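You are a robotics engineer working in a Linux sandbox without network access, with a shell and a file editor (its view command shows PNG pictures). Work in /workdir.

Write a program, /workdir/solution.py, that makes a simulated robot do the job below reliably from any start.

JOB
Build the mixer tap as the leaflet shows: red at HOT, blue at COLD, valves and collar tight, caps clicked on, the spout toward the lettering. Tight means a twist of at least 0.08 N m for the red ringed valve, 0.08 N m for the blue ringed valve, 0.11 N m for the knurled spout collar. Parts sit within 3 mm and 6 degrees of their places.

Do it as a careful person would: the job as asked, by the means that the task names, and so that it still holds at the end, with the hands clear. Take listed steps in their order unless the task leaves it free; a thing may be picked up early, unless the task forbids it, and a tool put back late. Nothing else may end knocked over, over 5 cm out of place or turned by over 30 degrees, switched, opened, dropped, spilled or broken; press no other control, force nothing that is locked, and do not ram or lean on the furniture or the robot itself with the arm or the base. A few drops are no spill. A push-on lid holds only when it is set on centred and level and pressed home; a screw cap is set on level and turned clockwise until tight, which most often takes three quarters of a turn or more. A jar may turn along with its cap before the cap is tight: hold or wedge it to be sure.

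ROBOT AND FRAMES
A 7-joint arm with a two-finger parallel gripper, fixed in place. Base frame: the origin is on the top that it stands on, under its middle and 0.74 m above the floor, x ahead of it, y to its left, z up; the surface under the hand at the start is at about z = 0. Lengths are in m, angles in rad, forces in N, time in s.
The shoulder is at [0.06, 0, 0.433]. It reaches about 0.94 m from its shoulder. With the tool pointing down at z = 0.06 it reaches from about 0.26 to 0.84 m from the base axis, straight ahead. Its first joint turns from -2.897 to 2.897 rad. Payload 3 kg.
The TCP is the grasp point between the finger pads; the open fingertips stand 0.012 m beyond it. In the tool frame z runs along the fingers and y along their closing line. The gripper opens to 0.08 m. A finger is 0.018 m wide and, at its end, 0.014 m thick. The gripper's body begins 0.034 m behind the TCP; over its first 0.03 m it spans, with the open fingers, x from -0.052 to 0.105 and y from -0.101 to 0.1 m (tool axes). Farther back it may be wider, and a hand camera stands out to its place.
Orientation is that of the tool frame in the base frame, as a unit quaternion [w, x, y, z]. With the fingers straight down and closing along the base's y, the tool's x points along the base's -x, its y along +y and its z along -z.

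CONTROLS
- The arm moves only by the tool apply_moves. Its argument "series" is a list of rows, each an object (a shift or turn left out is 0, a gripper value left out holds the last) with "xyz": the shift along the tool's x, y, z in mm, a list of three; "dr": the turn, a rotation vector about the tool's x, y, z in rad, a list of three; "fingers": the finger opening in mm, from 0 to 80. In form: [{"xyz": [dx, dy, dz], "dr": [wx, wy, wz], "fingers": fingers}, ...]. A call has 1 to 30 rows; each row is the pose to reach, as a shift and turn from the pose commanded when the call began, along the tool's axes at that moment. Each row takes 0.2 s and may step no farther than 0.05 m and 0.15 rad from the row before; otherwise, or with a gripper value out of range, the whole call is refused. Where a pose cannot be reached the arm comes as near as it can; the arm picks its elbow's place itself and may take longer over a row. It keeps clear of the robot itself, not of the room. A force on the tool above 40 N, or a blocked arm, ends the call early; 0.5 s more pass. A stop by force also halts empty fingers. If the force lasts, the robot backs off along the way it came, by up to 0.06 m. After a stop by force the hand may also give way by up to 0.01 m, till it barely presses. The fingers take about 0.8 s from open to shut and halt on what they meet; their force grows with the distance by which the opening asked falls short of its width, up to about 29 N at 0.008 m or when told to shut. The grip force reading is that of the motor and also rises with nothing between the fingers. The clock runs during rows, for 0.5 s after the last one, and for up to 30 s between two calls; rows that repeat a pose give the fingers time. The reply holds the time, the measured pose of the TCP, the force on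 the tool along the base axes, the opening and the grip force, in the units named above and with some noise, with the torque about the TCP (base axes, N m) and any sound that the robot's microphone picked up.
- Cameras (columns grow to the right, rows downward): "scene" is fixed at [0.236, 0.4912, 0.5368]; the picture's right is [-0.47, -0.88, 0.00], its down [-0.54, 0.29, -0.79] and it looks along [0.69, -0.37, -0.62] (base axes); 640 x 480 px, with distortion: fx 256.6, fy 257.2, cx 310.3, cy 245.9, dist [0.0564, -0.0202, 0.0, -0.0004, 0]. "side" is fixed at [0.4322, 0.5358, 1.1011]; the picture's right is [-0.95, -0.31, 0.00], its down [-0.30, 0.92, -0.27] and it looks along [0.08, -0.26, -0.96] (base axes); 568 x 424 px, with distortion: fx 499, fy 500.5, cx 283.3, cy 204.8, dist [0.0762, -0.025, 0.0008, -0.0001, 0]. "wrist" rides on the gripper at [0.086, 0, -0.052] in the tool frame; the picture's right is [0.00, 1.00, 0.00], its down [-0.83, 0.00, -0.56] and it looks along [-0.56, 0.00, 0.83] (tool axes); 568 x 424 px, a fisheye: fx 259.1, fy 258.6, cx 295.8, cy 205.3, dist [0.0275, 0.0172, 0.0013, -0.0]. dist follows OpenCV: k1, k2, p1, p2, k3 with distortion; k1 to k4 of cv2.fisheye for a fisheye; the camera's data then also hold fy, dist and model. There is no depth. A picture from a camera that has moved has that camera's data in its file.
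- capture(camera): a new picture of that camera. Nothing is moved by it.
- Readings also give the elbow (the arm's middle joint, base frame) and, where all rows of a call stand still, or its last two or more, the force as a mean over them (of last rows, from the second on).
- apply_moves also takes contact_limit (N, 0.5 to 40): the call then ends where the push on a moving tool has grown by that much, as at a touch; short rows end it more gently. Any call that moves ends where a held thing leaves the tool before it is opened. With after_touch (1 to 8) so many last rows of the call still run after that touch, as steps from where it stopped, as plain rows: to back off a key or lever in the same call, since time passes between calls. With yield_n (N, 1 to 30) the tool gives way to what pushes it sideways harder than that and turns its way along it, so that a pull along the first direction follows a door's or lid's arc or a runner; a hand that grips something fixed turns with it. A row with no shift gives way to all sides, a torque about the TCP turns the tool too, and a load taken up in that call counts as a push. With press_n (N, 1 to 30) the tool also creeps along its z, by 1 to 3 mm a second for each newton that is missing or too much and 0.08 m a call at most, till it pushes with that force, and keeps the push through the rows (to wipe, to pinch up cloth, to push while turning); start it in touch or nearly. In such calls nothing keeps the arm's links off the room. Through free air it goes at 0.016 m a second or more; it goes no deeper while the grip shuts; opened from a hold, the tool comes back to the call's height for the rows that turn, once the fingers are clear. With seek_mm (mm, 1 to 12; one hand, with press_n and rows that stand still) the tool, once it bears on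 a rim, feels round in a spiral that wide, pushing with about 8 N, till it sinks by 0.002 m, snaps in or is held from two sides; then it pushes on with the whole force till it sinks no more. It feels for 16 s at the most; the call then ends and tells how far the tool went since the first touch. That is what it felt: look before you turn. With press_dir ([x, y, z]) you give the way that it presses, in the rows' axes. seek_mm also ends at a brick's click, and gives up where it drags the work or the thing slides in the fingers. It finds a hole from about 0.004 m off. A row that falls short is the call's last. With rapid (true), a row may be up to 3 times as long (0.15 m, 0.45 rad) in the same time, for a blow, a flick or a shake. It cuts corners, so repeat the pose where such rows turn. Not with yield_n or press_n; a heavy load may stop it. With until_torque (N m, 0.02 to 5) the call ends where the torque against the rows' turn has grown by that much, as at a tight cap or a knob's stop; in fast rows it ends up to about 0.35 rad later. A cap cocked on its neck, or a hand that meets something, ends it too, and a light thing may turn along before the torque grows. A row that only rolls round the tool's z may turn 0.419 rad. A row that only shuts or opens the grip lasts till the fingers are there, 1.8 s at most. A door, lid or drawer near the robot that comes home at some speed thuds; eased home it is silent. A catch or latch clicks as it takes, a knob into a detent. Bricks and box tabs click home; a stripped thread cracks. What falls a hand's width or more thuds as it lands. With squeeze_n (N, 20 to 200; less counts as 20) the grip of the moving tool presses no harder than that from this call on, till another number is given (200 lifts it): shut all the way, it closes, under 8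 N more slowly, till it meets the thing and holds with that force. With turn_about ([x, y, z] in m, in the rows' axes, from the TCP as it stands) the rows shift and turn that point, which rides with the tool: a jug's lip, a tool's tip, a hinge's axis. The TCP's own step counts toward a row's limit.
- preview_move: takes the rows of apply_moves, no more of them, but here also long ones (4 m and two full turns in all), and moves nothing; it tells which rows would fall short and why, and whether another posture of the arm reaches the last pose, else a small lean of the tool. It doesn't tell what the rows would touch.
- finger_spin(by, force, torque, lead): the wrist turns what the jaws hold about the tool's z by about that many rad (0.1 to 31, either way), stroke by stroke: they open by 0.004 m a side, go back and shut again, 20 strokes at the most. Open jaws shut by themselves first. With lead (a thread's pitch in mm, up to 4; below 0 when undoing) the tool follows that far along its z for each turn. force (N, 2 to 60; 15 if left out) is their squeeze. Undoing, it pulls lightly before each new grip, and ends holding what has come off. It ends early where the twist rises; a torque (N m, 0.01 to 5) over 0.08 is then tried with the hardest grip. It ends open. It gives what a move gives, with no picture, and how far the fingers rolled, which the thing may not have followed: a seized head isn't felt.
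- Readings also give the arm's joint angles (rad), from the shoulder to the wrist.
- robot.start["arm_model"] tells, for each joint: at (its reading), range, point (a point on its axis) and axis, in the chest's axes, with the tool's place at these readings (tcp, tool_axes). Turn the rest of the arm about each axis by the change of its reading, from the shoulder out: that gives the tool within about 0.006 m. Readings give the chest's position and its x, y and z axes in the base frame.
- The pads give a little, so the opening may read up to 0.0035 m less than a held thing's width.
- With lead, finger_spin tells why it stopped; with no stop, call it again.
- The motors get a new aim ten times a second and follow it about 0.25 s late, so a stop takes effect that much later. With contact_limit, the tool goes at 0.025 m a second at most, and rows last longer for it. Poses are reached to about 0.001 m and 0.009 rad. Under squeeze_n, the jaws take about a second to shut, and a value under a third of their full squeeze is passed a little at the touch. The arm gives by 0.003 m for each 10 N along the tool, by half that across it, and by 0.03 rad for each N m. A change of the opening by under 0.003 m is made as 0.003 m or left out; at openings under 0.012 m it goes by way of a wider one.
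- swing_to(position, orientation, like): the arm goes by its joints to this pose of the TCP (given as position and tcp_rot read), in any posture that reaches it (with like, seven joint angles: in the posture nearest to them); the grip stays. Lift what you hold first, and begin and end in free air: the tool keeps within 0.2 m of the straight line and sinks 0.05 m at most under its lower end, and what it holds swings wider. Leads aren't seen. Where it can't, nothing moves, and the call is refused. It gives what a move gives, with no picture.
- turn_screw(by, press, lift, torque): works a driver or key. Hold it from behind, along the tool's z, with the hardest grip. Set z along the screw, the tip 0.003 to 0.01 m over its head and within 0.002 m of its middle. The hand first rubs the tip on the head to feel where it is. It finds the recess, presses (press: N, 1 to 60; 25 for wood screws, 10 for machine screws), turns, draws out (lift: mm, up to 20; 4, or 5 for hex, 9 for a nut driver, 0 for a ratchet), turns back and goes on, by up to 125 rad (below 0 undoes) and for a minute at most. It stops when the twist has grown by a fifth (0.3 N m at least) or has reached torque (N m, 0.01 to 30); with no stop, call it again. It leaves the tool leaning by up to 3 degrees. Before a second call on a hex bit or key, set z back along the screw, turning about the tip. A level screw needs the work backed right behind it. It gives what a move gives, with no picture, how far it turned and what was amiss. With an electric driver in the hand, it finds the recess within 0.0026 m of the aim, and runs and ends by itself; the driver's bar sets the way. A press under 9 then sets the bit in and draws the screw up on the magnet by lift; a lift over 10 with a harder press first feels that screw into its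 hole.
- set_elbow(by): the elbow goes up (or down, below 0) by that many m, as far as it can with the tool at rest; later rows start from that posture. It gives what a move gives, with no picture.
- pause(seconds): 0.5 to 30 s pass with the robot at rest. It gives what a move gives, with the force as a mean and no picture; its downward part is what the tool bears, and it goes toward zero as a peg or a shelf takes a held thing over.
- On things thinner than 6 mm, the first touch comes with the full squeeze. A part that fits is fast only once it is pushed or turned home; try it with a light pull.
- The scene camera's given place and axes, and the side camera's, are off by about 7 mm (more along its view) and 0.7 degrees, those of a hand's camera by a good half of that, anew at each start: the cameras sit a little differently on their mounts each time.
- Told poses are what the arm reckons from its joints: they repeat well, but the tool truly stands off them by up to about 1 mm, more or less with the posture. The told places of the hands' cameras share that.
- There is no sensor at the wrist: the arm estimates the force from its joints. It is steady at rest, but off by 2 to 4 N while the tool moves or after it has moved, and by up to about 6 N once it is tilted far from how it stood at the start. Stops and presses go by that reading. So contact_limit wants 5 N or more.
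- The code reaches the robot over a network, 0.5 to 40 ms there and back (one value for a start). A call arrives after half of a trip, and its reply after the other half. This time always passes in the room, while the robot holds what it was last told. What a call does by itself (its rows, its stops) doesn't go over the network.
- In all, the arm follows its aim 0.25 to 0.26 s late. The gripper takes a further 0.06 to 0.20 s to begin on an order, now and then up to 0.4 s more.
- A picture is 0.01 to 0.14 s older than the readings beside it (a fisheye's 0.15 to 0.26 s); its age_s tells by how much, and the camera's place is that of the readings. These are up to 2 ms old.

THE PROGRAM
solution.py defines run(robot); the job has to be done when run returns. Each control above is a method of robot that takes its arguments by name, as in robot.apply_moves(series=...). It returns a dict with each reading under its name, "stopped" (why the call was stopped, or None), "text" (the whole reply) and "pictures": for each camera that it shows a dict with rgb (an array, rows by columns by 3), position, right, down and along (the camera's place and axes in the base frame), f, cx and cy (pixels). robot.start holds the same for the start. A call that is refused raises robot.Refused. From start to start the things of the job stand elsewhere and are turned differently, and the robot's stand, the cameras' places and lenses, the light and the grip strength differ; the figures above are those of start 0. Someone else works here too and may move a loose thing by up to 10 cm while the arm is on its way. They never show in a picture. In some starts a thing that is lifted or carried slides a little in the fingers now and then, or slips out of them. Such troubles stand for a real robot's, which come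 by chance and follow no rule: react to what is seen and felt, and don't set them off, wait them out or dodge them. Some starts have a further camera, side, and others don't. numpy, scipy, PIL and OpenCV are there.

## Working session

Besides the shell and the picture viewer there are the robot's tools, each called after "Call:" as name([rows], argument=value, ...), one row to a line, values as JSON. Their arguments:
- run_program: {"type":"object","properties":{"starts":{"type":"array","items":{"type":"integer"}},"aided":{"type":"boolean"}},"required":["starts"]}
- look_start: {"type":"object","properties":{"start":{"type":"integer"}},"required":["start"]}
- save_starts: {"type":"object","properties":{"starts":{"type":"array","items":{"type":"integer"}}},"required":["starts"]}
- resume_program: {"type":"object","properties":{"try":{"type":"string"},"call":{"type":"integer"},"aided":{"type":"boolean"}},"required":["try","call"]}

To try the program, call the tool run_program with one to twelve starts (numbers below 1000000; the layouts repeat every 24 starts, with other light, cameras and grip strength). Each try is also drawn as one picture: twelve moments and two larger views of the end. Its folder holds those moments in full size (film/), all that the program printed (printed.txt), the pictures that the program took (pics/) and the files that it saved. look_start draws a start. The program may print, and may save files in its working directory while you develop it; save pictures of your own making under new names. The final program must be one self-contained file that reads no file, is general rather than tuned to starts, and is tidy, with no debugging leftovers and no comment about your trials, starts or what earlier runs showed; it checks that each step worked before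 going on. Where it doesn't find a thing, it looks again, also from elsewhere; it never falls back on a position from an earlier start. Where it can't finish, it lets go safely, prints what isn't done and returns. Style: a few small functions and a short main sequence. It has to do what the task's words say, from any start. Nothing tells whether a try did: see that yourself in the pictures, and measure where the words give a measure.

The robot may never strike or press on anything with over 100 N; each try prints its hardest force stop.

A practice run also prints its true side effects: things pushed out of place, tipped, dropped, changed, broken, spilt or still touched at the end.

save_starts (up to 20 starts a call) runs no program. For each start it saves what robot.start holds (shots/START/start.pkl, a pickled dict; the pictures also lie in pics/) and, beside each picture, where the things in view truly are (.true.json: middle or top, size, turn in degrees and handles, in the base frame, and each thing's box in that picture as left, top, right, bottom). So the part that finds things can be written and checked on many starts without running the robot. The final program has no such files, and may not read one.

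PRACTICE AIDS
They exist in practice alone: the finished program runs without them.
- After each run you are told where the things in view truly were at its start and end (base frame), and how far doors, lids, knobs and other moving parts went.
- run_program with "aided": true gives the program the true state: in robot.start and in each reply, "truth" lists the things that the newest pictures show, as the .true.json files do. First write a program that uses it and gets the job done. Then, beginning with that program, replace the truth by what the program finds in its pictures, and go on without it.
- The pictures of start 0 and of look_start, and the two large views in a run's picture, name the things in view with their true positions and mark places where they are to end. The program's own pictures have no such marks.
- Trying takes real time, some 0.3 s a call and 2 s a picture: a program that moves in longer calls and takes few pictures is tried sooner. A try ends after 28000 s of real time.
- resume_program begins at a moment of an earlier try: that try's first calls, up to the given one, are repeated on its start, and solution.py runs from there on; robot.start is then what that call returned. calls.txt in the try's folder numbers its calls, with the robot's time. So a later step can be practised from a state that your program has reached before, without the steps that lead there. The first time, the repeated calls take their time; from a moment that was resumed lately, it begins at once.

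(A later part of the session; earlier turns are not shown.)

```bash
cd /workdir && ls -la src src_bak_056 && cat src/build.sh && cat src/a_geo.py src/b_model.py
```

```text
src:
total 140
drwxr-xr-x  2 agent agent  4096 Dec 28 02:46 .
drwxr-xr-x 16 agent agent  4096 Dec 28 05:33 ..
-rw-r--r--  1 agent agent  7077 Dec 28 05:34 a_geo.py
-rw-r--r--  1 agent agent 12723 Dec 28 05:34 b_model.py
-rwxr-xr-x  1 agent agent   448 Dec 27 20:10 build.sh
-rw-r--r--  1 agent agent 15714 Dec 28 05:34 c_arm.py
-rw-r--r--  1 agent agent 10452 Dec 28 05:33 d_plan.py
-rw-r--r--  1 agent agent 12051 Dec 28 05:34 e_eyes.py
-rw-r--r--  1 agent agent 10606 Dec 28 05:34 e_pic.py
-rw-r--r--  1 agent agent 14806 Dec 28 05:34 e_see.py
-rw-r--r--  1 agent agent 20937 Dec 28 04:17 f_job.py
-rw-r--r--  1 agent agent  3597 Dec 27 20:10 x_aided.py
-rw-r--r--  1 agent agent  1059 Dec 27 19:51 x_collect.py
-rw-r--r--  1 agent agent  2651 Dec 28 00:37 x_rec.py

src_bak_056:
total 136
drwxr-xr-x  2 agent agent  4096 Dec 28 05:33 .
drwxr-xr-x 16 agent agent  4096 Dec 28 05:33 ..
-rw-r--r--  1 agent agent  6118 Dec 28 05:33 a_geo.py
-rw-r--r--  1 agent agent 12179 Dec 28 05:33 b_model.py
-rwxr-xr-x  1 agent agent   448 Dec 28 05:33 build.sh
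-rw-r--r--  1 agent agent 14802 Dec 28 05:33 c_arm.py
-rw-r--r--  1 agent agent  8428 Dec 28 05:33 d_plan.py
-rw-r--r--  1 agent agent 10689 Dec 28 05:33 e_eyes.py
-rw-r--r--  1 agent agent  9644 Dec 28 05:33 e_pic.py
-rw-r--r--  1 agent agent 14780 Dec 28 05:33 e_see.py
-rw-r--r--  1 agent agent 20937 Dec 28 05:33 f_job.py
-rw-r--r--  1 agent agent  3597 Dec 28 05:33 x_aided.py
-rw-r--r--  1 agent agent  1059 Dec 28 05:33 x_collect.py
-rw-r--r--  1 agent agent  2651 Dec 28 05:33 x_rec.py
#!/bin/bash
cd /workdir/src
case $1 in
 aided) cat a_geo.py b_model.py c_arm.py d_plan.py x_aided.py f_job.py x_rec.py > ../solution.py;;
 dev) cat a_geo.py b_model.py c_arm.py d_plan.py e_pic.py e_see.py e_eyes.py f_job.py x_rec.py > ../solution.py;;
 final) cat a_geo.py b_model.py c_arm.py d_plan.py e_pic.py e_see.py e_eyes.py f_job.py | grep -v 'print("DBG' > ../solution.py;;
esac
python3 -m py_compile ../solution.py && wc -l ../solution.py
"""Builds the mixer tap in the leaflet's order: valves, shrouds, handles, caps, bush, collar, spout.

The tap and its parts are found by matching models of them to the pictures of the hand's camera. Grasps and ways
are chosen against a model of the hand, the arm and all that was seen. Each step is checked, and tried again if
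it went wrong. Lengths are in mm and angles in rad; poses are 4x4 matrices.
"""
import contextlib
import functools
import itertools
from dataclasses import dataclass, field, replace

import cv2
import numpy as np
from numpy.linalg import inv, norm
from scipy.spatial.transform import Rotation


class Trouble(Exception):
    """A step did not go as it should; it may be tried again."""


class Slipped(Trouble):
    """The held thing is gone from the fingers."""


SETBACKS = Trouble, ValueError, IndexError, cv2.error       # the last three come of pictures that show too little


def cheapest(options, **default):
    """Of some tuples, the one that begins with the least cost."""
    return min(options, key=lambda option: option[0], **default)


def likeliest(options, **default):
    """Of some tuples, the one that begins with the best score."""
    return max(options, key=lambda option: option[0], **default)


# ---------------------------------------------------------------- poses and solids

UP = np.array([0.0, 0.0, 1.0])


def pose(shift=(0, 0, 0), turn=(0, 0, 0)):
    """Poses from shifts and rotation vectors, one or many."""
    shift, turn = np.broadcast_arrays(np.array(shift, float), np.array(turn, float))
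    frame = np.tile(np.eye(4), shift.shape[:-1] + (1, 1))
    frame[..., :3, :3] = Rotation.from_rotvec(np.array(turn).reshape(-1, 3)).as_matrix().reshape(shift.shape + (3,))
    frame[..., :3, 3] = shift
    return frame


def spin(angle):
    return pose(turn=np.multiply.outer(angle, UP))


def lift(height):
    return pose(np.multiply.outer(height, UP))


def spins(count):
    """So many even turns about z."""
    return spin(np.arange(count) * 2 * np.pi / count)


def azimuth(vector):
    return np.arctan2(vector[1], vector[0])


def turn_of(frame):
    return Rotation.from_matrix(frame[..., :3, :3]).as_rotvec()


def apply(frame, points):
    """Points as one pose or many carry them."""
    return points @ np.swapaxes(frame[..., :3, :3], -1, -2) + frame[..., None, :3, 3]


def pointing(origin, z, x=(0.02, 0.01, 1)):
    """The pose at origin with its z along z and its x as near to x as can be."""
    z = np.array(z) / norm(z)
    y = np.cross(z, x) / norm(np.cross(z, x))
    return np.vstack([np.column_stack([np.cross(y, z), y, z, origin]), [0, 0, 0, 1]])


def grid(*axes):
    return np.array(list(itertools.product(*axes)), float)


def level_shifts(reach, step):
    shifts = grid(*[np.arange(-reach, reach + 0.01, step)] * 2, [0])
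    return shifts[norm(shifts, axis=1) <= reach + 0.01]


def box(x0, x1, y0, y1, z0, z1):
    """A solid is a list of pieces: (pose of the middle, half sizes, round about z)."""
    low, high = np.array([x0, y0, z0], float), np.array([x1, y1, z1], float)
    return [(pose((low + high) / 2), abs(high - low) / 2, False)]


def rod(start, end, radius):
    start, end = np.array(start, float), np.array(end, float)
    return [(pointing((start + end) / 2, end - start), np.array([radius, radius, norm(end - start) / 2]), True)]


def drum(radius, z0, z1, x=0, y=0):
    """An upright rod."""
    return rod((x, y, z0), (x, y, z1), radius)


def moved(frame, solid):
    return [(frame @ middle, half, is_round) for middle, half, is_round in solid]


def distance(solid, points, far=40.0):
    """Signed distance of points from a solid, cut off at far."""
    flat = points.reshape(-1, 3).T.astype(np.float32)
    least = np.full(flat.shape[1], far, np.float32)
    for middle, half, is_round in solid:
        reach = abs(middle[:3, :3]) @ half + far
        near = np.flatnonzero(flat[2] < middle[2, 3] + reach[2])
        for axis in (0, 1):
            near = near[abs(flat[axis, near] - np.float32(middle[axis, 3])) < reach[axis]]
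        local = middle[:3, :3].T @ (flat[:, near] - middle[:3, 3:])
        out = abs(local) - half[:, None]
        if is_round:
            out = np.array([np.hypot(local[0], local[1]) - half[0], out[2]])
        least[near] = np.minimum(least[near], norm(np.maximum(out, 0), axis=0) + np.minimum(out.max(0), 0))
    return least.reshape(points.shape[:-1])


def hidden(solid, points, eye):
    """Which points a solid hides from an eye."""
    covered = np.zeros(len(points), bool)
    low, high = np.minimum(points.min(0), eye), np.maximum(points.max(0), eye)
    for middle, half, is_round in solid:
        if (abs(np.clip(middle[:3, 3], low, high) - middle[:3, 3]) > abs(middle[:3, :3]) @ half).any():
            continue
        start = (points - middle[:3, 3]) @ middle[:3, :3]
        step = (eye - points) @ middle[:3, :3] + 1e-9
        size = half - 0.3
        enter, leave = np.sort([(-size - start) / step, (size - start) / step], axis=0)
        if is_round:
            run = (step[:, :2] ** 2).sum(1)
            mid = -(start * step)[:, :2].sum(1) / run
            chord = np.sqrt(np.maximum(mid ** 2 - ((start[:, :2] ** 2).sum(1) - size[0] ** 2) / run, 0))
            enter[:, 0], leave[:, 0] = mid - chord, mid + chord
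        covered |= np.maximum(enter.max(1), 0) < np.minimum(leave.min(1), 1)
    return covered


def skin(solid, spacing):
    """Points spread over a solid's surface."""
    points = []
    for middle, half, is_round in solid:
        cube = grid(*[np.linspace(-1, 1, int(np.ceil(2 * size / spacing)) + 1) for size in half])
        cube = cube[abs(cube).max(1) > 0.999]
        if is_round:
            cube[:, :2] *= (abs(cube[:, :2]).max(1) / (norm(cube[:, :2], axis=1) + 1e-9))[:, None]
        points.append(apply(middle, cube * half))
    return np.vstack(points)


def circle(radius, height, x=0, y=0):
    """Lines are drawn as marks: a point and a second one just beside it along the line."""
    angle = np.linspace(0, 2 * np.pi, int(10 + 2 * radius), endpoint=False)[:, None] + [0, 0.01]
    return np.stack([x + radius * np.cos(angle), y + radius * np.sin(angle), height + 0 * angle], axis=-1)


def stroke(start, end, spacing=2.5):
    count = int(norm(np.subtract(end, start)) / spacing) + 1
    share = (np.arange(count)[:, None] + [0.5, 0.55]) / count
    return np.array(start) + share[..., None] * np.subtract(end, start)


def rectangle(x0, x1, y0, y1, height):
    corners = [(x0, y0, height), (x1, y0, height), (x1, y1, height), (x0, y1, height)]
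    return np.vstack([stroke(corners[k - 1], corners[k], 6) for k in range(4)])


def flanks(r0, z0, r1, z1, eye):
    """The two lines in which an eye sees the sides of a cone about z end."""
    grazing = (r0 + (r1 - r0) * (eye[2] - z0) / (z1 - z0)) / (np.hypot(*eye[:2]) + 1e-9)
    if abs(grazing) >= 1:
        return np.empty((0, 2, 3))
    sides = spin(azimuth(eye) + np.array([-1, 1]) * np.arccos(grazing))
    return np.vstack([stroke(*ends) for ends in apply(sides, np.array([(r0, 0, z0), (r1, 0, z1)]))])


# ---------------------------------------------------------------- what the things are like

# The hand, in the tool frame. A finger is given from the face of its pad.
FINGER = box(-9, 9, 0, 14, -8, 12) + box(-10, 10, 2, 21, -18, -8) + box(-10.5, 10.5, 4, 26, -34, -18)
PALM = (box(-21, 21, -101, 101, -46, -34) + box(-32, 32, -102, 102, -105, -46) + box(-52, -30, -16, 16, -84, -44)
        + box(-36, 36, -94, -45, -150, -105) + box(-8, 8, 45, 100, -122, -105))
CAMERA_CASE = box(69, 106, -17, 17, -86, -47) + box(30, 70, -12, 12, -105, -70)
CAMERA = pointing((86, 0, -52), (-0.5618, 0, 0.8272), (0, 1, 0))

# The robot's own foot, plate, column and pole, in the base frame.
STAND = (drum(120, 0, 72) + box(-201, 151, -131, 221, 72, 101) + drum(90, 100, 520, x=60)
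         + drum(40, 100, 900, x=-170, y=180))

# The tap's frame: origin on the table under the middle port, x from HOT to COLD, y away from the lettering.
PLATE_TOP, RACK_TOP, PORT_TOP, NECK_TOP = 28.0, 36.0, 74.0, 78.6
HOT, COLD = -90.0, 90.0
DOTS = np.array([(-114, -48, PLATE_TOP), (66, -48, PLATE_TOP)])
RACK_HOLES = np.array([(-40, 135, 16), (30, 135, 16)])
SPOUT_HOLE, SPOUT_SEAT = (160, 135, 6), (0, 0, 65)
FIXTURE = (box(-160, 160, -70, 70, 0, PLATE_TOP) + box(-115, 115, -23, 23, PLATE_TOP, 50)
           + drum(20, 50, PORT_TOP, HOT) + drum(20, 50, PORT_TOP, COLD) + drum(16, 50, NECK_TOP)
           + box(-70, 190, 110, 160, 0, RACK_TOP) + box(-182, 182, -11, 11, 0, 4) + box(-92, 212, 124, 146, 0, 4))
FIXTURE_LINES = np.vstack([rectangle(-160, 160, -70, 70, PLATE_TOP), rectangle(-70, 190, 110, 160, RACK_TOP),
                           circle(12.8, NECK_TOP), circle(16, NECK_TOP)]
                          + [circle(11, z, x, y) for x, y, z in DOTS]
                          + [circle(9.5, RACK_TOP, x, y) for x, y, _ in RACK_HOLES]
                          + [circle(radius, PORT_TOP, x) for radius in (10.6, 20) for x in (HOT, COLD)])
WALL = box(-900, 900, 440, 600, 0, 1200)

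# The leaflet's frame: origin under the middle of its front edge, y backward.
LEAFLET_LEAN = pose(turn=(-0.468, 0, 0))
LEAFLET = moved(LEAFLET_LEAN, box(-212, 212, 0, 30, 0, 300)) + box(-212, 212, 100, 195, 0, 190)
BEHIND_RACK = moved(pose((-110, 190, 0)), LEAFLET)

GREEN, PLAIN, RED, BLUE, BRASS = range(5)


@dataclass(eq=False)
class Grasp:
    """A way to hold a part."""
    tool: np.ndarray              # the tool's pose in the part's frame
    width: float
    cost: float = 0.0


def leaning(degrees):
    """The hand pointing down a part's axis, but leaning by so much toward its camera."""
    return pose(turn=(0, np.radians(degrees), 0)) @ pose(turn=(np.pi, 0, 0))


def from_above(tips, width, cost=0.0, frame=np.eye(4)):
    """Grasps across an upright part, with the fingertips at a height over its foot."""
    leans = np.array([0, -10, 10, -18, 18, -25, 25, -32, 32, -40, -48])
    heights = tips + 12 * np.cos(np.radians(leans)) + 9 * abs(np.sin(np.radians(leans)))
    return [Grasp(frame @ lift(height) @ leaning(lean), width, cost + (lean / 25) ** 2)
            for height, lean in zip(heights, leans)]


def turning_holds(width, *heights):
    """Grasps for a round part that has tumbled; the slanting ones let it be given a quarter turn to another rest."""
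    leans = 36, 40, 45, -58, -62, 90, -90, 126, 130, 135, -148, -152, 180
    return [Grasp(lift(height) @ leaning(lean) @ pose((side, 0, -back)), width, abs(side) / 5 + back / 8)
            for height, lean, side, back in grid(heights, leans, (0, -4, 4), (3, 6, 8.5))]


@dataclass(eq=False)
class Kind:
    """A kind of part, in its own frame: origin in the middle of its foot, z up its axis."""
    name: str
    profile: list                 # out over the foot, up and in over the top: (radius, height, paint up to here)
    grasps: list                  # those with which it can be fitted
    holds: list = field(default_factory=list)     # further ones that only serve to move it
    tubes: list = field(default_factory=list)
    symmetry: int = 24
    chrome: bool = False
    tilts: tuple = (0, 90, 180)   # in degrees, at which it may rest on a level top, the handiest first

    def __post_init__(self):
        self.bands = [(*a[:2], *b) for a, b in zip(self.profile, self.profile[1:])]
        self.solid = sum((drum(min(r0, r1), z0, z1) for r0, z0, r1, z1, _ in self.bands if z1 > z0 + 1), self.tubes)
        self.points = skin(self.solid, 7)
        self.height = self.points[:, 2].max()
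        slopes = np.array([np.arctan2(z1 - z0, r1 - r0) for r0, z0, r1, z1, _ in self.bands])
        creases = np.concatenate([[True], abs(np.diff(slopes)) > 0.5, [True]])
        self.rings = np.vstack([circle(r, z) for (r, z, _), crease in zip(self.profile, creases) if crease and r > 0])
        patches = [(circle((r0 + r1) / 2, (z0 + z1) / 2)[::2, 0], slope, paint)
                   for (r0, z0, r1, z1, paint), slope in zip(self.bands, slopes) if paint is not None]
        self.dabs = np.vstack([points for points, _, _ in patches])     # points whose paint is known
        self.normals = np.vstack([points * [1, 1, 0] / np.hypot(*points[0, :2]) * np.sin(slope) - UP * np.cos(slope)
                                  for points, slope, _ in patches])
        self.paints = np.concatenate([[paint] * len(points) for points, _, paint in patches])

    def resting(self, tilt):
        """The part's pose on a level top at a tilt, with its middle over the origin and its x upward."""
        place = pose(turn=(0, -np.radians(tilt), 0)) @ lift(-self.height / 2)
        return lift(-apply(place, self.points)[:, 2].min()) @ place

    def lines(self, eye):
        """The marks of the edges that the part may show to an eye."""
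        marks = [self.rings] + [flanks(r0, z0, r1, z1, eye) for r0, z0, r1, z1, _ in self.bands if z1 > z0 + 0.4]
        for middle, (radius, _, half), _ in self.tubes:
            marks.append(apply(middle, flanks(radius, -half, radius, half, apply(inv(middle), eye[None])[0])))
        return np.vstack(marks)


def valve_holds():
    """Grasps for a valve that lies in a narrow place: end to end, from the side, nose to shoulder, or by a pinch."""
    across, along = (np.pi / 2, -np.pi / 2), (0, np.pi)
    ends = [Grasp(pose((up, side, 34.5)) @ leaning(90) @ spin(turn + skew), 69,
                  1 + abs(side) / 4 + up / 10 + 10 * abs(skew))
            for up, side, turn, skew in grid((4.2, 6), (0, -3.5, 3.5, -7, 7), across, (0, -0.15, 0.15))]
    sides = [Grasp(pose((3.5 + abs(lean) / 15, 0, height)) @ leaning(90 + lean) @ spin(turn + skew), width,
                   cost + (lean / 30) ** 2 + 8 * abs(skew))
             for height, width, cost in ((27, 24, 0), (10, 18, 1.5), (3, 18, 3), (50, 8, 2.5), (60, 8, 3))
             for lean, turn, skew in grid((0, -20, 20, -38, 38), along, (0, -0.2, 0.2))]
    shoulders = [Grasp(pose((16.8, side, 19.1)) @ leaning(90) @ spin(turn), 38.2, 3.5 + abs(side) / 4)
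                 for side, turn in grid((0, -3.5, 3.5), across)]
    places = np.vstack([grid([6], [18], (15, 30)), grid((48, 54, 60, 65), [8], (-15, -30, -45))])
    pinches = [Grasp(lift(height) @ leaning(90 + lean) @ spin(turn) @ lift(depth - 12), width, 6.5 - depth / 2)
               for height, width, lean in places for turn, depth in grid(along, (2.8, 5))]
    return ends + sides + shoulders + pinches


def valve_kind(name, paint):
    profile = [(7.2, 0, None), (8.7, 2, None), (8.7, 6, paint), (9, 6, None), (9, 20, BRASS), (11.3, 20, None),
               (11.3, 33.5, BRASS), (8.3, 33.5, BRASS), (8.3, 38.2, paint), (4, 38.2, paint), (4, 54, BRASS),
               (3.7, 68.8, BRASS), (0, 68.8, None)]
    slanting = [Grasp(pose((5.8 * np.sign(lean), 0, 31)) @ leaning(lean), 24, (lean / 60) ** 2)
                for lean in (42, 48, 55, 65, 78, 90, -55, -65, -78, -90)]
    return Kind(name, profile, from_above(24, 24) + slanting, valve_holds(), tilts=(90, 0))


def cap_kind(name, paint):
    return Kind(name, [(4.3, 0, None), (10.5, 0, paint), (10.5, 11.5, paint), (6, 13.5, paint), (0, 14, paint)],
                from_above(2.3, 21) + from_above(4.5, 21, 0.5), turning_holds(21, 6, 8))


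def handle_kind():
    arm = rod((12.5, 0, 9), (21, 0, 9), 3.3) + rod((21.5, 0, 9), (27.2, 0, 9), 5.2)
    diagonal = spin(np.pi / 4)
    return Kind("handle", [(12.5, 0, None), (12.5, 18, None), (5.7, 18, PLAIN)],
                from_above(2.5, 29, 0, diagonal) + from_above(5, 29, 0.5, diagonal) + from_above(4, 57, 2),
                tubes=sum((moved(quarter, arm) for quarter in spins(4)), []), symmetry=4, chrome=True, tilts=(0,))


def spout_kind():
    profile = [(8.3, 0, None), (9.8, 2, None), (9.8, 30, BRASS), (13.3, 30, None), (13.3, 35, None),
               (12.2, 41, None), (10.5, 42, None)]
    arch = [from_above(177, 22, frame=pose((38, 0, 0), turn * UP)) for turn in (np.pi, 0)]
    riser = [Grasp(lift(height) @ spin(side + roll) @ pose((5.5, 0, 0)) @ leaning(lean), 22,
                   3 + abs(height - 125) / 8 + 3 * abs(roll))
             for height, side, roll, lean in
             grid((125, 117, 133), (np.pi / 2, -np.pi / 2), (0, -0.3, 0.3), (56, 66, 78, 90))]
    tubes = sum((rod(a, b, 10.5) for a, b in zip(SPOUT_PATH, SPOUT_PATH[1:])), drum(12, 106, 124, 110))
    return Kind("spout", profile, arch[0] + riser, arch[0] + arch[1], tubes, symmetry=1)


SPOUT_PATH = [(0, 0, 42), *[(55 - 55 * np.cos(a), 0, 136 + 55 * np.sin(a)) for a in np.linspace(0, np.pi, 13)],
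              (110, 0, 124)]
SPOUT_SAG = lift(20) @ pose(turn=(0, 0.07, 0)) @ lift(-20)      # it leans by its weight, within the play of its seat

RED_VALVE, BLUE_VALVE = VALVES = valve_kind("red valve", RED), valve_kind("blue valve", BLUE)
RED_CAP, BLUE_CAP = CAPS = cap_kind("red cap", RED), cap_kind("blue cap", BLUE)
HANDLE, SPOUT = handle_kind(), spout_kind()
SHROUD = Kind("shroud", [(14, 0, None), (20, 0, PLAIN), (20, 20, PLAIN), (18.3, 22.4, None), (15.5, 23.8, None),
                         (4.5, 24, PLAIN)], from_above(4.5, 40), turning_holds(40, 9, 13), chrome=True)
BUSH = Kind("bush", [(10.3, 0, None), (12.2, 0, PLAIN), (12.2, 40, PLAIN), (10.3, 40, PLAIN)],
            from_above(31.5, 25), turning_holds(25, 22, 30), tilts=(0, 90))
COLLAR = Kind("collar", [(17.5, 0, None), (21, 0, PLAIN), (21, 23, PLAIN), (17, 27, PLAIN), (11.5, 27, PLAIN)],
              from_above(10, 42), turning_holds(42, 10, 15), chrome=True)
PAINTED = {RED: (RED_VALVE, RED_CAP), BLUE: (BLUE_VALVE, BLUE_CAP), PLAIN: (SHROUD, HANDLE, COLLAR, BUSH)}
PAIRS = SHROUD, HANDLE


@dataclass(eq=False)
class Thing:
    """A part in the room."""
    kind: Kind
    pose: np.ndarray
    fitted: bool = False
    score: float = 0.0            # how well it matched the pictures
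    marks: int = 100              # how many of its edges' marks they showed

    @property
    def merit(self):
        """What counts among rival readings: one that explains more is better, and chrome never matches as well."""
        return self.score * (self.marks / 100) ** 0.1 * (1.1 if self.kind.chrome else 1)

    @property
    def lies(self):
        return abs(self.pose[2, 2]) < 0.97

    @property
    def upright(self):
        return self.pose[2, 2] > 0.97

    @property
    def rank(self):
        """Which of its kind's rests it is in."""
        return np.argmin(abs(np.cos(np.radians(self.kind.tilts)) - self.pose[2, 2]))

    @property
    def solid(self):
        return moved(self.pose, self.kind.solid)

    @property
    def points(self):
        return apply(self.pose, self.kind.points)

    @property
    def middle(self):
        return self.points.mean(0)


def shifted(kind, old, new):
    """How far a part has moved, its turn about its axis aside."""
    return norm(apply(old - new, np.outer([0, kind.height], UP)), axis=1).max()


class World:
    """What is known of the room."""

    def __init__(self):
        self.tap = self.leaflet = None
        self.things = []
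        self.upset = set()        # the kinds of part that may have tumbled

    def furniture(self):
        """All that is solid but the parts. Till the leaflet is seen, the hand keeps out of the room behind the rack."""
        if self.tap is None:
            return STAND
        backdrop = moved(self.tap, BEHIND_RACK) if self.leaflet is None else moved(self.leaflet, LEAFLET)
        return STAND + moved(self.tap, FIXTURE + WALL) + backdrop

    def solid(self, *without):
        return sum((thing.solid for thing in self.things if thing not in without), self.furniture())

    def loose(self, kind):
        return [thing for thing in self.things if thing.kind is kind and not thing.fitted]

    def forget(self, kind):
        self.things = [thing for thing in self.things if thing not in self.loose(kind)]
```

```bash
cd /workdir && cat src/c_arm.py
```

```text
# ---------------------------------------------------------------- the arm

FINGER_POINTS, PALM_POINTS = skin(FINGER, 7), skin(PALM + CAMERA_CASE, 15)
# The wrist and the forearm as balls: on the tool's axis (z, radius), and from the wrist joint on
# (share of the way to the elbow, offset along that joint's axis, radius).
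WRIST_BALLS = np.array([(-135, 50), (-185, 58), (-240, 60)])
FOREARM_BALLS = np.array([(0, 0, 66), (0, 85, 58), (0.25, 75, 52), (0.5, 30, 62), (0.75, 0, 65)])
BALL_RADII = np.concatenate([WRIST_BALLS[:, 1], FOREARM_BALLS[:, 2]])


def finger_points(opening):
    """Points on both fingers, for one opening or many."""
    one = FINGER_POINTS + np.multiply.outer(opening, [0, 0.5, 0])[..., None, :]
    return np.concatenate([one, one * [1, -1, 1]], axis=-2)


def gap(solid, points):
    """Least distance of each set of points from a solid and from the table."""
    return np.minimum(distance(solid, points, 22), points[..., 2]).min(-1)


def tightness(gaps, wanted):
    """The cost of keeping less of a gap than is wanted."""
    return np.where(gaps > 0.4, 4 * np.maximum(1 - gaps / wanted, 0) ** 2, np.inf)


def stopped_by(reply, *reasons):
    return any(reason in (reply["stopped"] or "") for reason in reasons)


class Linkage:
    """A model of the arm's joints and links, to tell what it can reach."""

    def __init__(self, start):
        model = start["arm_model"]
        chest = pose(1000 * np.array(start["chest position"]))
        chest[:3, :3] = np.transpose(start["chest axes"])
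        self.zero = np.array(model["at"])
        self.points = apply(chest, 1000 * np.array(model["point"]))
        self.axes = np.array(model["axis"]) @ chest[:3, :3].T
        self.rest = chest @ pointing(1000 * np.array(model["tcp"]), model["tool_axes"][2], model["tool_axes"][0])
        self.low, self.high = np.array(model["range"]).T
        self.low[3], self.high[5] = 0.6, 2.3        # the elbow stays bent, and the wrist does not fold back
        self.mid_roll = (self.low[6] + self.high[6]) / 2
        self.shoulder = self.points[0]

    def chain(self, joints):
        """The tool's poses, and a point and the direction of each axis, for many postures."""
        frame, points, axes = np.tile(np.eye(4), (len(joints), 1, 1)), [], []
        for point, axis, angle in zip(self.points, self.axes, (joints - self.zero).T):
            points.append(frame[:, :3, :3] @ point + frame[:, :3, 3])
            axes.append(frame[:, :3, :3] @ axis)
            step = pose(turn=np.outer(angle, axis))
            step[:, :3, 3] = point - step[:, :3, :3] @ point
            frame = frame @ step
        return frame @ self.rest, np.stack(points, 1), np.stack(axes, 1)

    def solve(self, goals, joints, inset=0.0, relax=0.0):
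        """Postures near some others for many tool poses, and by how much they miss.

        The joints keep an inset off their ends; relax draws the upper arm's and the forearm's twist toward none.
        """
        for round_ in range(24):
            tools, points, axes = self.chain(joints)
            error = np.hstack([(goals - tools)[:, :3, 3] / 300, turn_of(goals @ inv(tools))])
            jacobian = np.concatenate([np.cross(axes, tools[:, None, :3, 3] - points) / 300, axes], axis=2)
            draw = np.array([0, 0, 1, 0, 0.6, 0, 0]) * relax * 0.6 ** max(round_ - 8, 0)
            stiffness = jacobian @ jacobian.transpose(0, 2, 1) + np.diag(draw + 0.004)
            step = np.linalg.solve(stiffness, jacobian @ error[..., None] - (draw * joints)[..., None])[..., 0]
            joints = joints + step / np.maximum(abs(step).max(1, keepdims=True) / 0.4, 1)
            joints[:, :6] = np.clip(joints[:, :6], self.low[:6] + inset, self.high[:6] - inset)
        joints[:, 6] = (joints[:, 6] - self.mid_roll + np.pi) % (2 * np.pi) - np.pi + self.mid_roll
        return joints, norm(error, axis=1)

    def postures(self, goals):
        """Elbow-up postures for many tool poses, and how strained each is (infinite if out of reach)."""
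        joints = np.tile([0, 0.4, 0, 1.8, 0, 0.9, 0], (len(goals), 1))
        joints[:, 0] = azimuth((goals[:, :3, 3] - 200 * goals[:, :3, 2] - self.shoulder).T)
        roll = inv(self.chain(joints)[0]) @ goals
        joints[:, 6] = np.arctan2(roll[:, 1, 0] - roll[:, 0, 1], roll[:, 0, 0] + roll[:, 1, 1])
        joints, misses = self.solve(goals, joints, relax=0.05)
        margin = np.minimum(joints - self.low, self.high - joints)
        strain = (np.maximum(1 - margin / 0.35, 0) ** 2).sum(1) * 3 + 0.3 * (joints[:, [2, 4]] ** 2).sum(1)
        return joints, np.where((misses < 0.004) & (margin.min(1) > 0.06), strain, np.inf)

    def body_gap(self, solid, tools, joints):
        """How far the palm, wrist and forearm keep from a solid, at tool poses near those of some postures."""
        posed, points, axes = self.chain(joints)
        forearm = points[:, 4:5] + FOREARM_BALLS[:, :2] @ np.stack([points[:, 3] - points[:, 4], axes[:, 5]], axis=1)
        wrist = apply(tools, np.outer(WRIST_BALLS[:, 0], UP))
        balls = np.concatenate([wrist, forearm + (tools - posed)[:, None, :3, 3]], axis=1)
        links = (np.minimum(distance(solid, balls, 100), balls[..., 2]) - BALL_RADII).min(1)
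        return np.minimum(links, gap(solid, apply(tools, PALM_POINTS)))


class Arm(Linkage):
    """The robot's moves and readings."""

    def __init__(self, robot):
        super().__init__(robot.start)
        self.robot = robot
        self.held = self.grasp = self.held_width = None
        self.heard = ""
        self.note(robot.start)

    def note(self, reply):
        """Take in a reply's readings, and notice when a held thing is gone."""
        w, x, y, z = reply["tcp_rot"]
        self.tool = pose(1000 * np.array(reply["position"]), Rotation.from_quat([x, y, z, w]).as_rotvec())
        self.joints = np.array(reply["joint angles"])
        self.width = 1000 * reply["width"]
        self.pressing = norm(reply["contact_force"]) > 13
        self.heard += reply.get("heard") or ""
        if self.held and (self.width < self.held_width - 6 or stopped_by(reply, "left the tool")):
            lost, self.held = self.held, None
            raise Slipped(f"the {lost.kind.name} slipped out of the fingers")
        return reply

    def do(self, control, **arguments):
        try:
            return self.note(getattr(self.robot, control)(**arguments))
        except self.robot.Refused as refusal:
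            raise Trouble(f"the robot refused a move ({refusal})") from refusal

    @property
    def load(self):
        """The pose of the held thing."""
        return self.tool @ inv(self.grasp)

    def is_at(self, goal, shift=6, turn=0.06):
        step = inv(self.tool) @ goal
        return norm(step[:3, 3]) < shift and norm(turn_of(step)) < turn

    def wait(self):
        return self.do("pause", seconds=0.5)

    def fingers(self, opening):
        self.do("apply_moves", series=[{"fingers": float(np.clip(opening, 0, 80))}] * 2)

    def push(self, force, **options):
        """Press straight down with a force."""
        down = self.tool[:3, :3].T @ -UP
        self.do("apply_moves", series=[{}] * 8, press_n=force, press_dir=down.tolist(), **options)

    def follow(self, goals, touch=None):
        """Move through tool poses that lie close together, or till a touch of so many N; whether it was stopped."""
        options = {"contact_limit": touch} if touch else {}
        for first in range(0, len(goals), 30):
            part = goals[first:first + 30]
            rows = [{"xyz": step[:3, 3].tolist(), "dr": turn_of(step).tolist()} for step in inv(self.tool) @ part]
            reply = self.do("apply_moves", series=rows, **options)
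            if not touch and stopped_by(reply, "passed its limit", "blocked"):
                raise Trouble("the hand met something")
            if reply["stopped"] or norm((self.tool - part[-1])[:3, 3]) > 8:
                return bool(reply["stopped"])
        return False

    def line(self, goal, stride=30, touch=None):
        """Move straight to a tool pose; whether a touch stopped it."""
        step = inv(self.tool) @ goal
        count = int(max(norm(step[:3, 3]) / stride, norm(turn_of(step)) / 0.12)) + 1
        share = np.arange(1, count + 1)[:, None] / count
        return self.follow(self.tool @ pose(share * step[:3, 3], share * turn_of(step)), touch)

    def rise(self, height):
        self.line(lift(height) @ self.tool)

    def settle(self, goal, point=(0, 0, 0), within=0.4):
        """Correct the tool's pose till a point that rides with it is where it should be."""
        for _ in range(8):
            if norm(apply(self.tool - goal, np.array([point]))[0, :2]) < within and self.is_at(goal, 1, 0.015):
                break
            if self.line(goal, touch=12) or self.pressing:
                break

    def lower(self, depth, stride=30):
        """Go down by a depth or till something bears the hand; a first touch may be a false one."""
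        goal = lift(-depth) @ self.tool
        for _ in range(2):
            if not self.line(goal, stride, touch=6) or self.tool[2, 3] < goal[2, 3] + 3:
                break

    def costs(self, solid, tools, opening):
        """How awkward it is to stand at each of some tool poses (infinite where it can't be done)."""
        costs = tightness(distance(solid, apply(tools, finger_points(opening)), 6).min(1), 6)
        free = np.isfinite(costs)
        free[free] = gap(solid, apply(tools[free], PALM_POINTS[::4])) > 0.4
        costs[~free] = np.inf
        if free.any():
            joints, strain = self.postures(tools[free])
            costs[free] += strain + tightness(self.body_gap(solid, tools[free], joints), 12)
            costs[free] += 0.05 * abs(joints - self.joints).max(1)
        return costs

    def clearance(self, solid, knots):
        """How much room a way through some postures lacks, all its postures, and the gaps of body and fingers."""
        points = finger_points(self.width)
        if self.held:
            points = np.vstack([points, apply(inv(self.grasp), self.held.kind.points)])
        knots = np.clip(knots, self.low - 0.2, self.high)
        path = np.vstack([np.linspace(a, b, int(abs(b - a).max() / 0.02) + 2) for a, b in zip(knots, knots[1:])])
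        tools = self.chain(path)[0]
        gaps = np.column_stack([self.body_gap(solid, tools, path), gap(solid, apply(tools, points))])
        wanted = 20
        for end in (0, -1):
            away = norm((tools - tools[end])[:, :3, 3], axis=1, keepdims=True)
            wanted = np.minimum(wanted, gaps[end] - 1.5 + 0.1 * away + np.clip(-gaps[end], 0, away / 2))
        return (wanted - gaps).max(), path, gaps

    def way_up(self, solid, tool, joints, height):
        """Postures that lead from a tool pose up to a height: straight, backward or by a step aside."""
        options = []
        for shift in [np.zeros(3), -70 * tool[:3, 2], *60 * spins(8)[:, :3, 0]]:
            out = pose(shift) @ tool
            goals = np.array([out, lift(max(height - out[2, 3], 0)) @ out])
            knots = [joints, *self.solve(goals, np.array([joints, joints]), inset=0.1)[0]]
            options.append((self.clearance(solid, knots)[0], knots))
            if options[-1][0] <= 0:
                break
        return cheapest(options)[1]

    def route(self, solid, goal):
        """The postures along the lowest way to a goal that keeps clear of a solid."""
        end, options = self.postures(goal[None])[0][0], []
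        for rise in (0, 35, 70, 110, 160, 220, 290):
            height = min(self.tool[2, 3], goal[2, 3]) + rise
            knots = self.way_up(solid, self.tool, self.joints, height) + self.way_up(solid, goal, end, height)[::-1]
            lack, path, gaps = self.clearance(solid, knots)
            if (gaps > gaps[[0, -1]].min(0, initial=5) - 2).all():
                options.append((lack, path))
                if lack <= 0:
                    break
        if not options:
            raise Trouble("there is no free way for the hand")
        return cheapest(options)[1]

    def pass_through(self, postures, goal):
        """Move the tool along the way that it takes in some postures, and on to a goal."""
        tools = self.chain(postures)[0]
        steps = inv(tools[:-1]) @ tools[1:]
        effort = np.cumsum(np.maximum(norm(steps[:, :3, 3], axis=1) / 24, norm(turn_of(steps), axis=1) / 0.1))
        self.follow(np.concatenate([tools[1:][np.diff(effort.astype(int), prepend=0) > 0], [goal]]))

    def travel(self, solid, goal, opening=None):
        """Move through free air to a tool pose; the fingers narrow to an opening before that, or widen to it after."""
        if opening is not None and opening < self.width - 1:
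            self.fingers(opening)
        for attempt in range(3):
            if attempt or abs(self.joints[2]) > 1.5:
                self.unwind(solid)
            self.pass_through(self.route(solid, goal), goal)
            if self.is_at(goal):
                break
            print("DBG travel short", attempt, np.round(inv(self.tool) @ goal, 2)[:3, 3], np.round(self.joints, 2))
        else:
            raise Trouble("the arm did not get where it was sent")
        if opening is not None and abs(opening - self.width) > 1:
            self.fingers(opening)
        self.raise_elbow()

    def raise_elbow(self):
        """Bring the elbow up to where the planned postures have it, if it has wandered off."""
        now, planned = self.chain(np.array([self.joints, self.postures(self.tool[None])[0][0]]))[1][:, 3]
        if planned[2] > now[2] + 15 and norm(planned - now) > 90:
            self.do("set_elbow", by=(planned[2] - now[2]) / 1000)
            print("DBG elbow", round(norm(planned - now)), round(norm(planned - self.chain(self.joints[None])[1][0, 3])))

    def ease_wrist(self):
        """Roll the hand halfway back to the middle of its range."""
        self.line(self.tool @ spin((self.mid_roll - self.joints[6]) / 2))

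    def climb(self, solid, hang, relaxed):
        """Rise till the hand, and what hangs so far below it, can swing freely to a relaxed posture."""
        for attempt in range(4):
            way = self.clearance(solid, self.way_up(solid, self.tool, self.joints, 340 + hang))[1]
            self.pass_through(way, self.chain(way[-1:])[0][0])
            height = self.tool[2, 3] - hang
            if height > 300 or attempt and height > 190 and self.clearance(solid, [self.joints, relaxed])[0] <= 0:
                return
            self.do("set_elbow", by=0.2)
            self.line(self.tool @ spin(0.4 * np.sign(self.mid_roll - self.joints[6])))
        raise Trouble("the arm cannot rise from where it is")

    def unwind(self, solid):
        """Rise well clear of everything and take a relaxed posture there."""
        print("DBG unwind", np.round(self.joints, 2))
        hang = max(self.tool[2, 3] - apply(self.load, self.held.kind.points)[:, 2].min(), 0) if self.held else 0
        relaxed = np.array([azimuth(self.tool[:3, 3] - self.shoulder), 0, 0, 2.3, 0, np.pi - 2.3, self.mid_roll])
        self.climb(solid, hang, relaxed)
        home = lift(hang) @ self.chain(relaxed[None])[0][0]
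        x, y, z, w = Rotation.from_matrix(home[:3, :3]).as_quat()
        for _ in range(2):
            try:
                self.note(self.robot.swing_to(position=(home[:3, 3] / 1000).tolist(), orientation=[w, x, y, z],
                                              like=relaxed.tolist()))
                break
            except self.robot.Refused:
                print("DBG swing refused", np.round(self.joints, 2))
                self.line(home)
                self.do("set_elbow", by=0.2)
```

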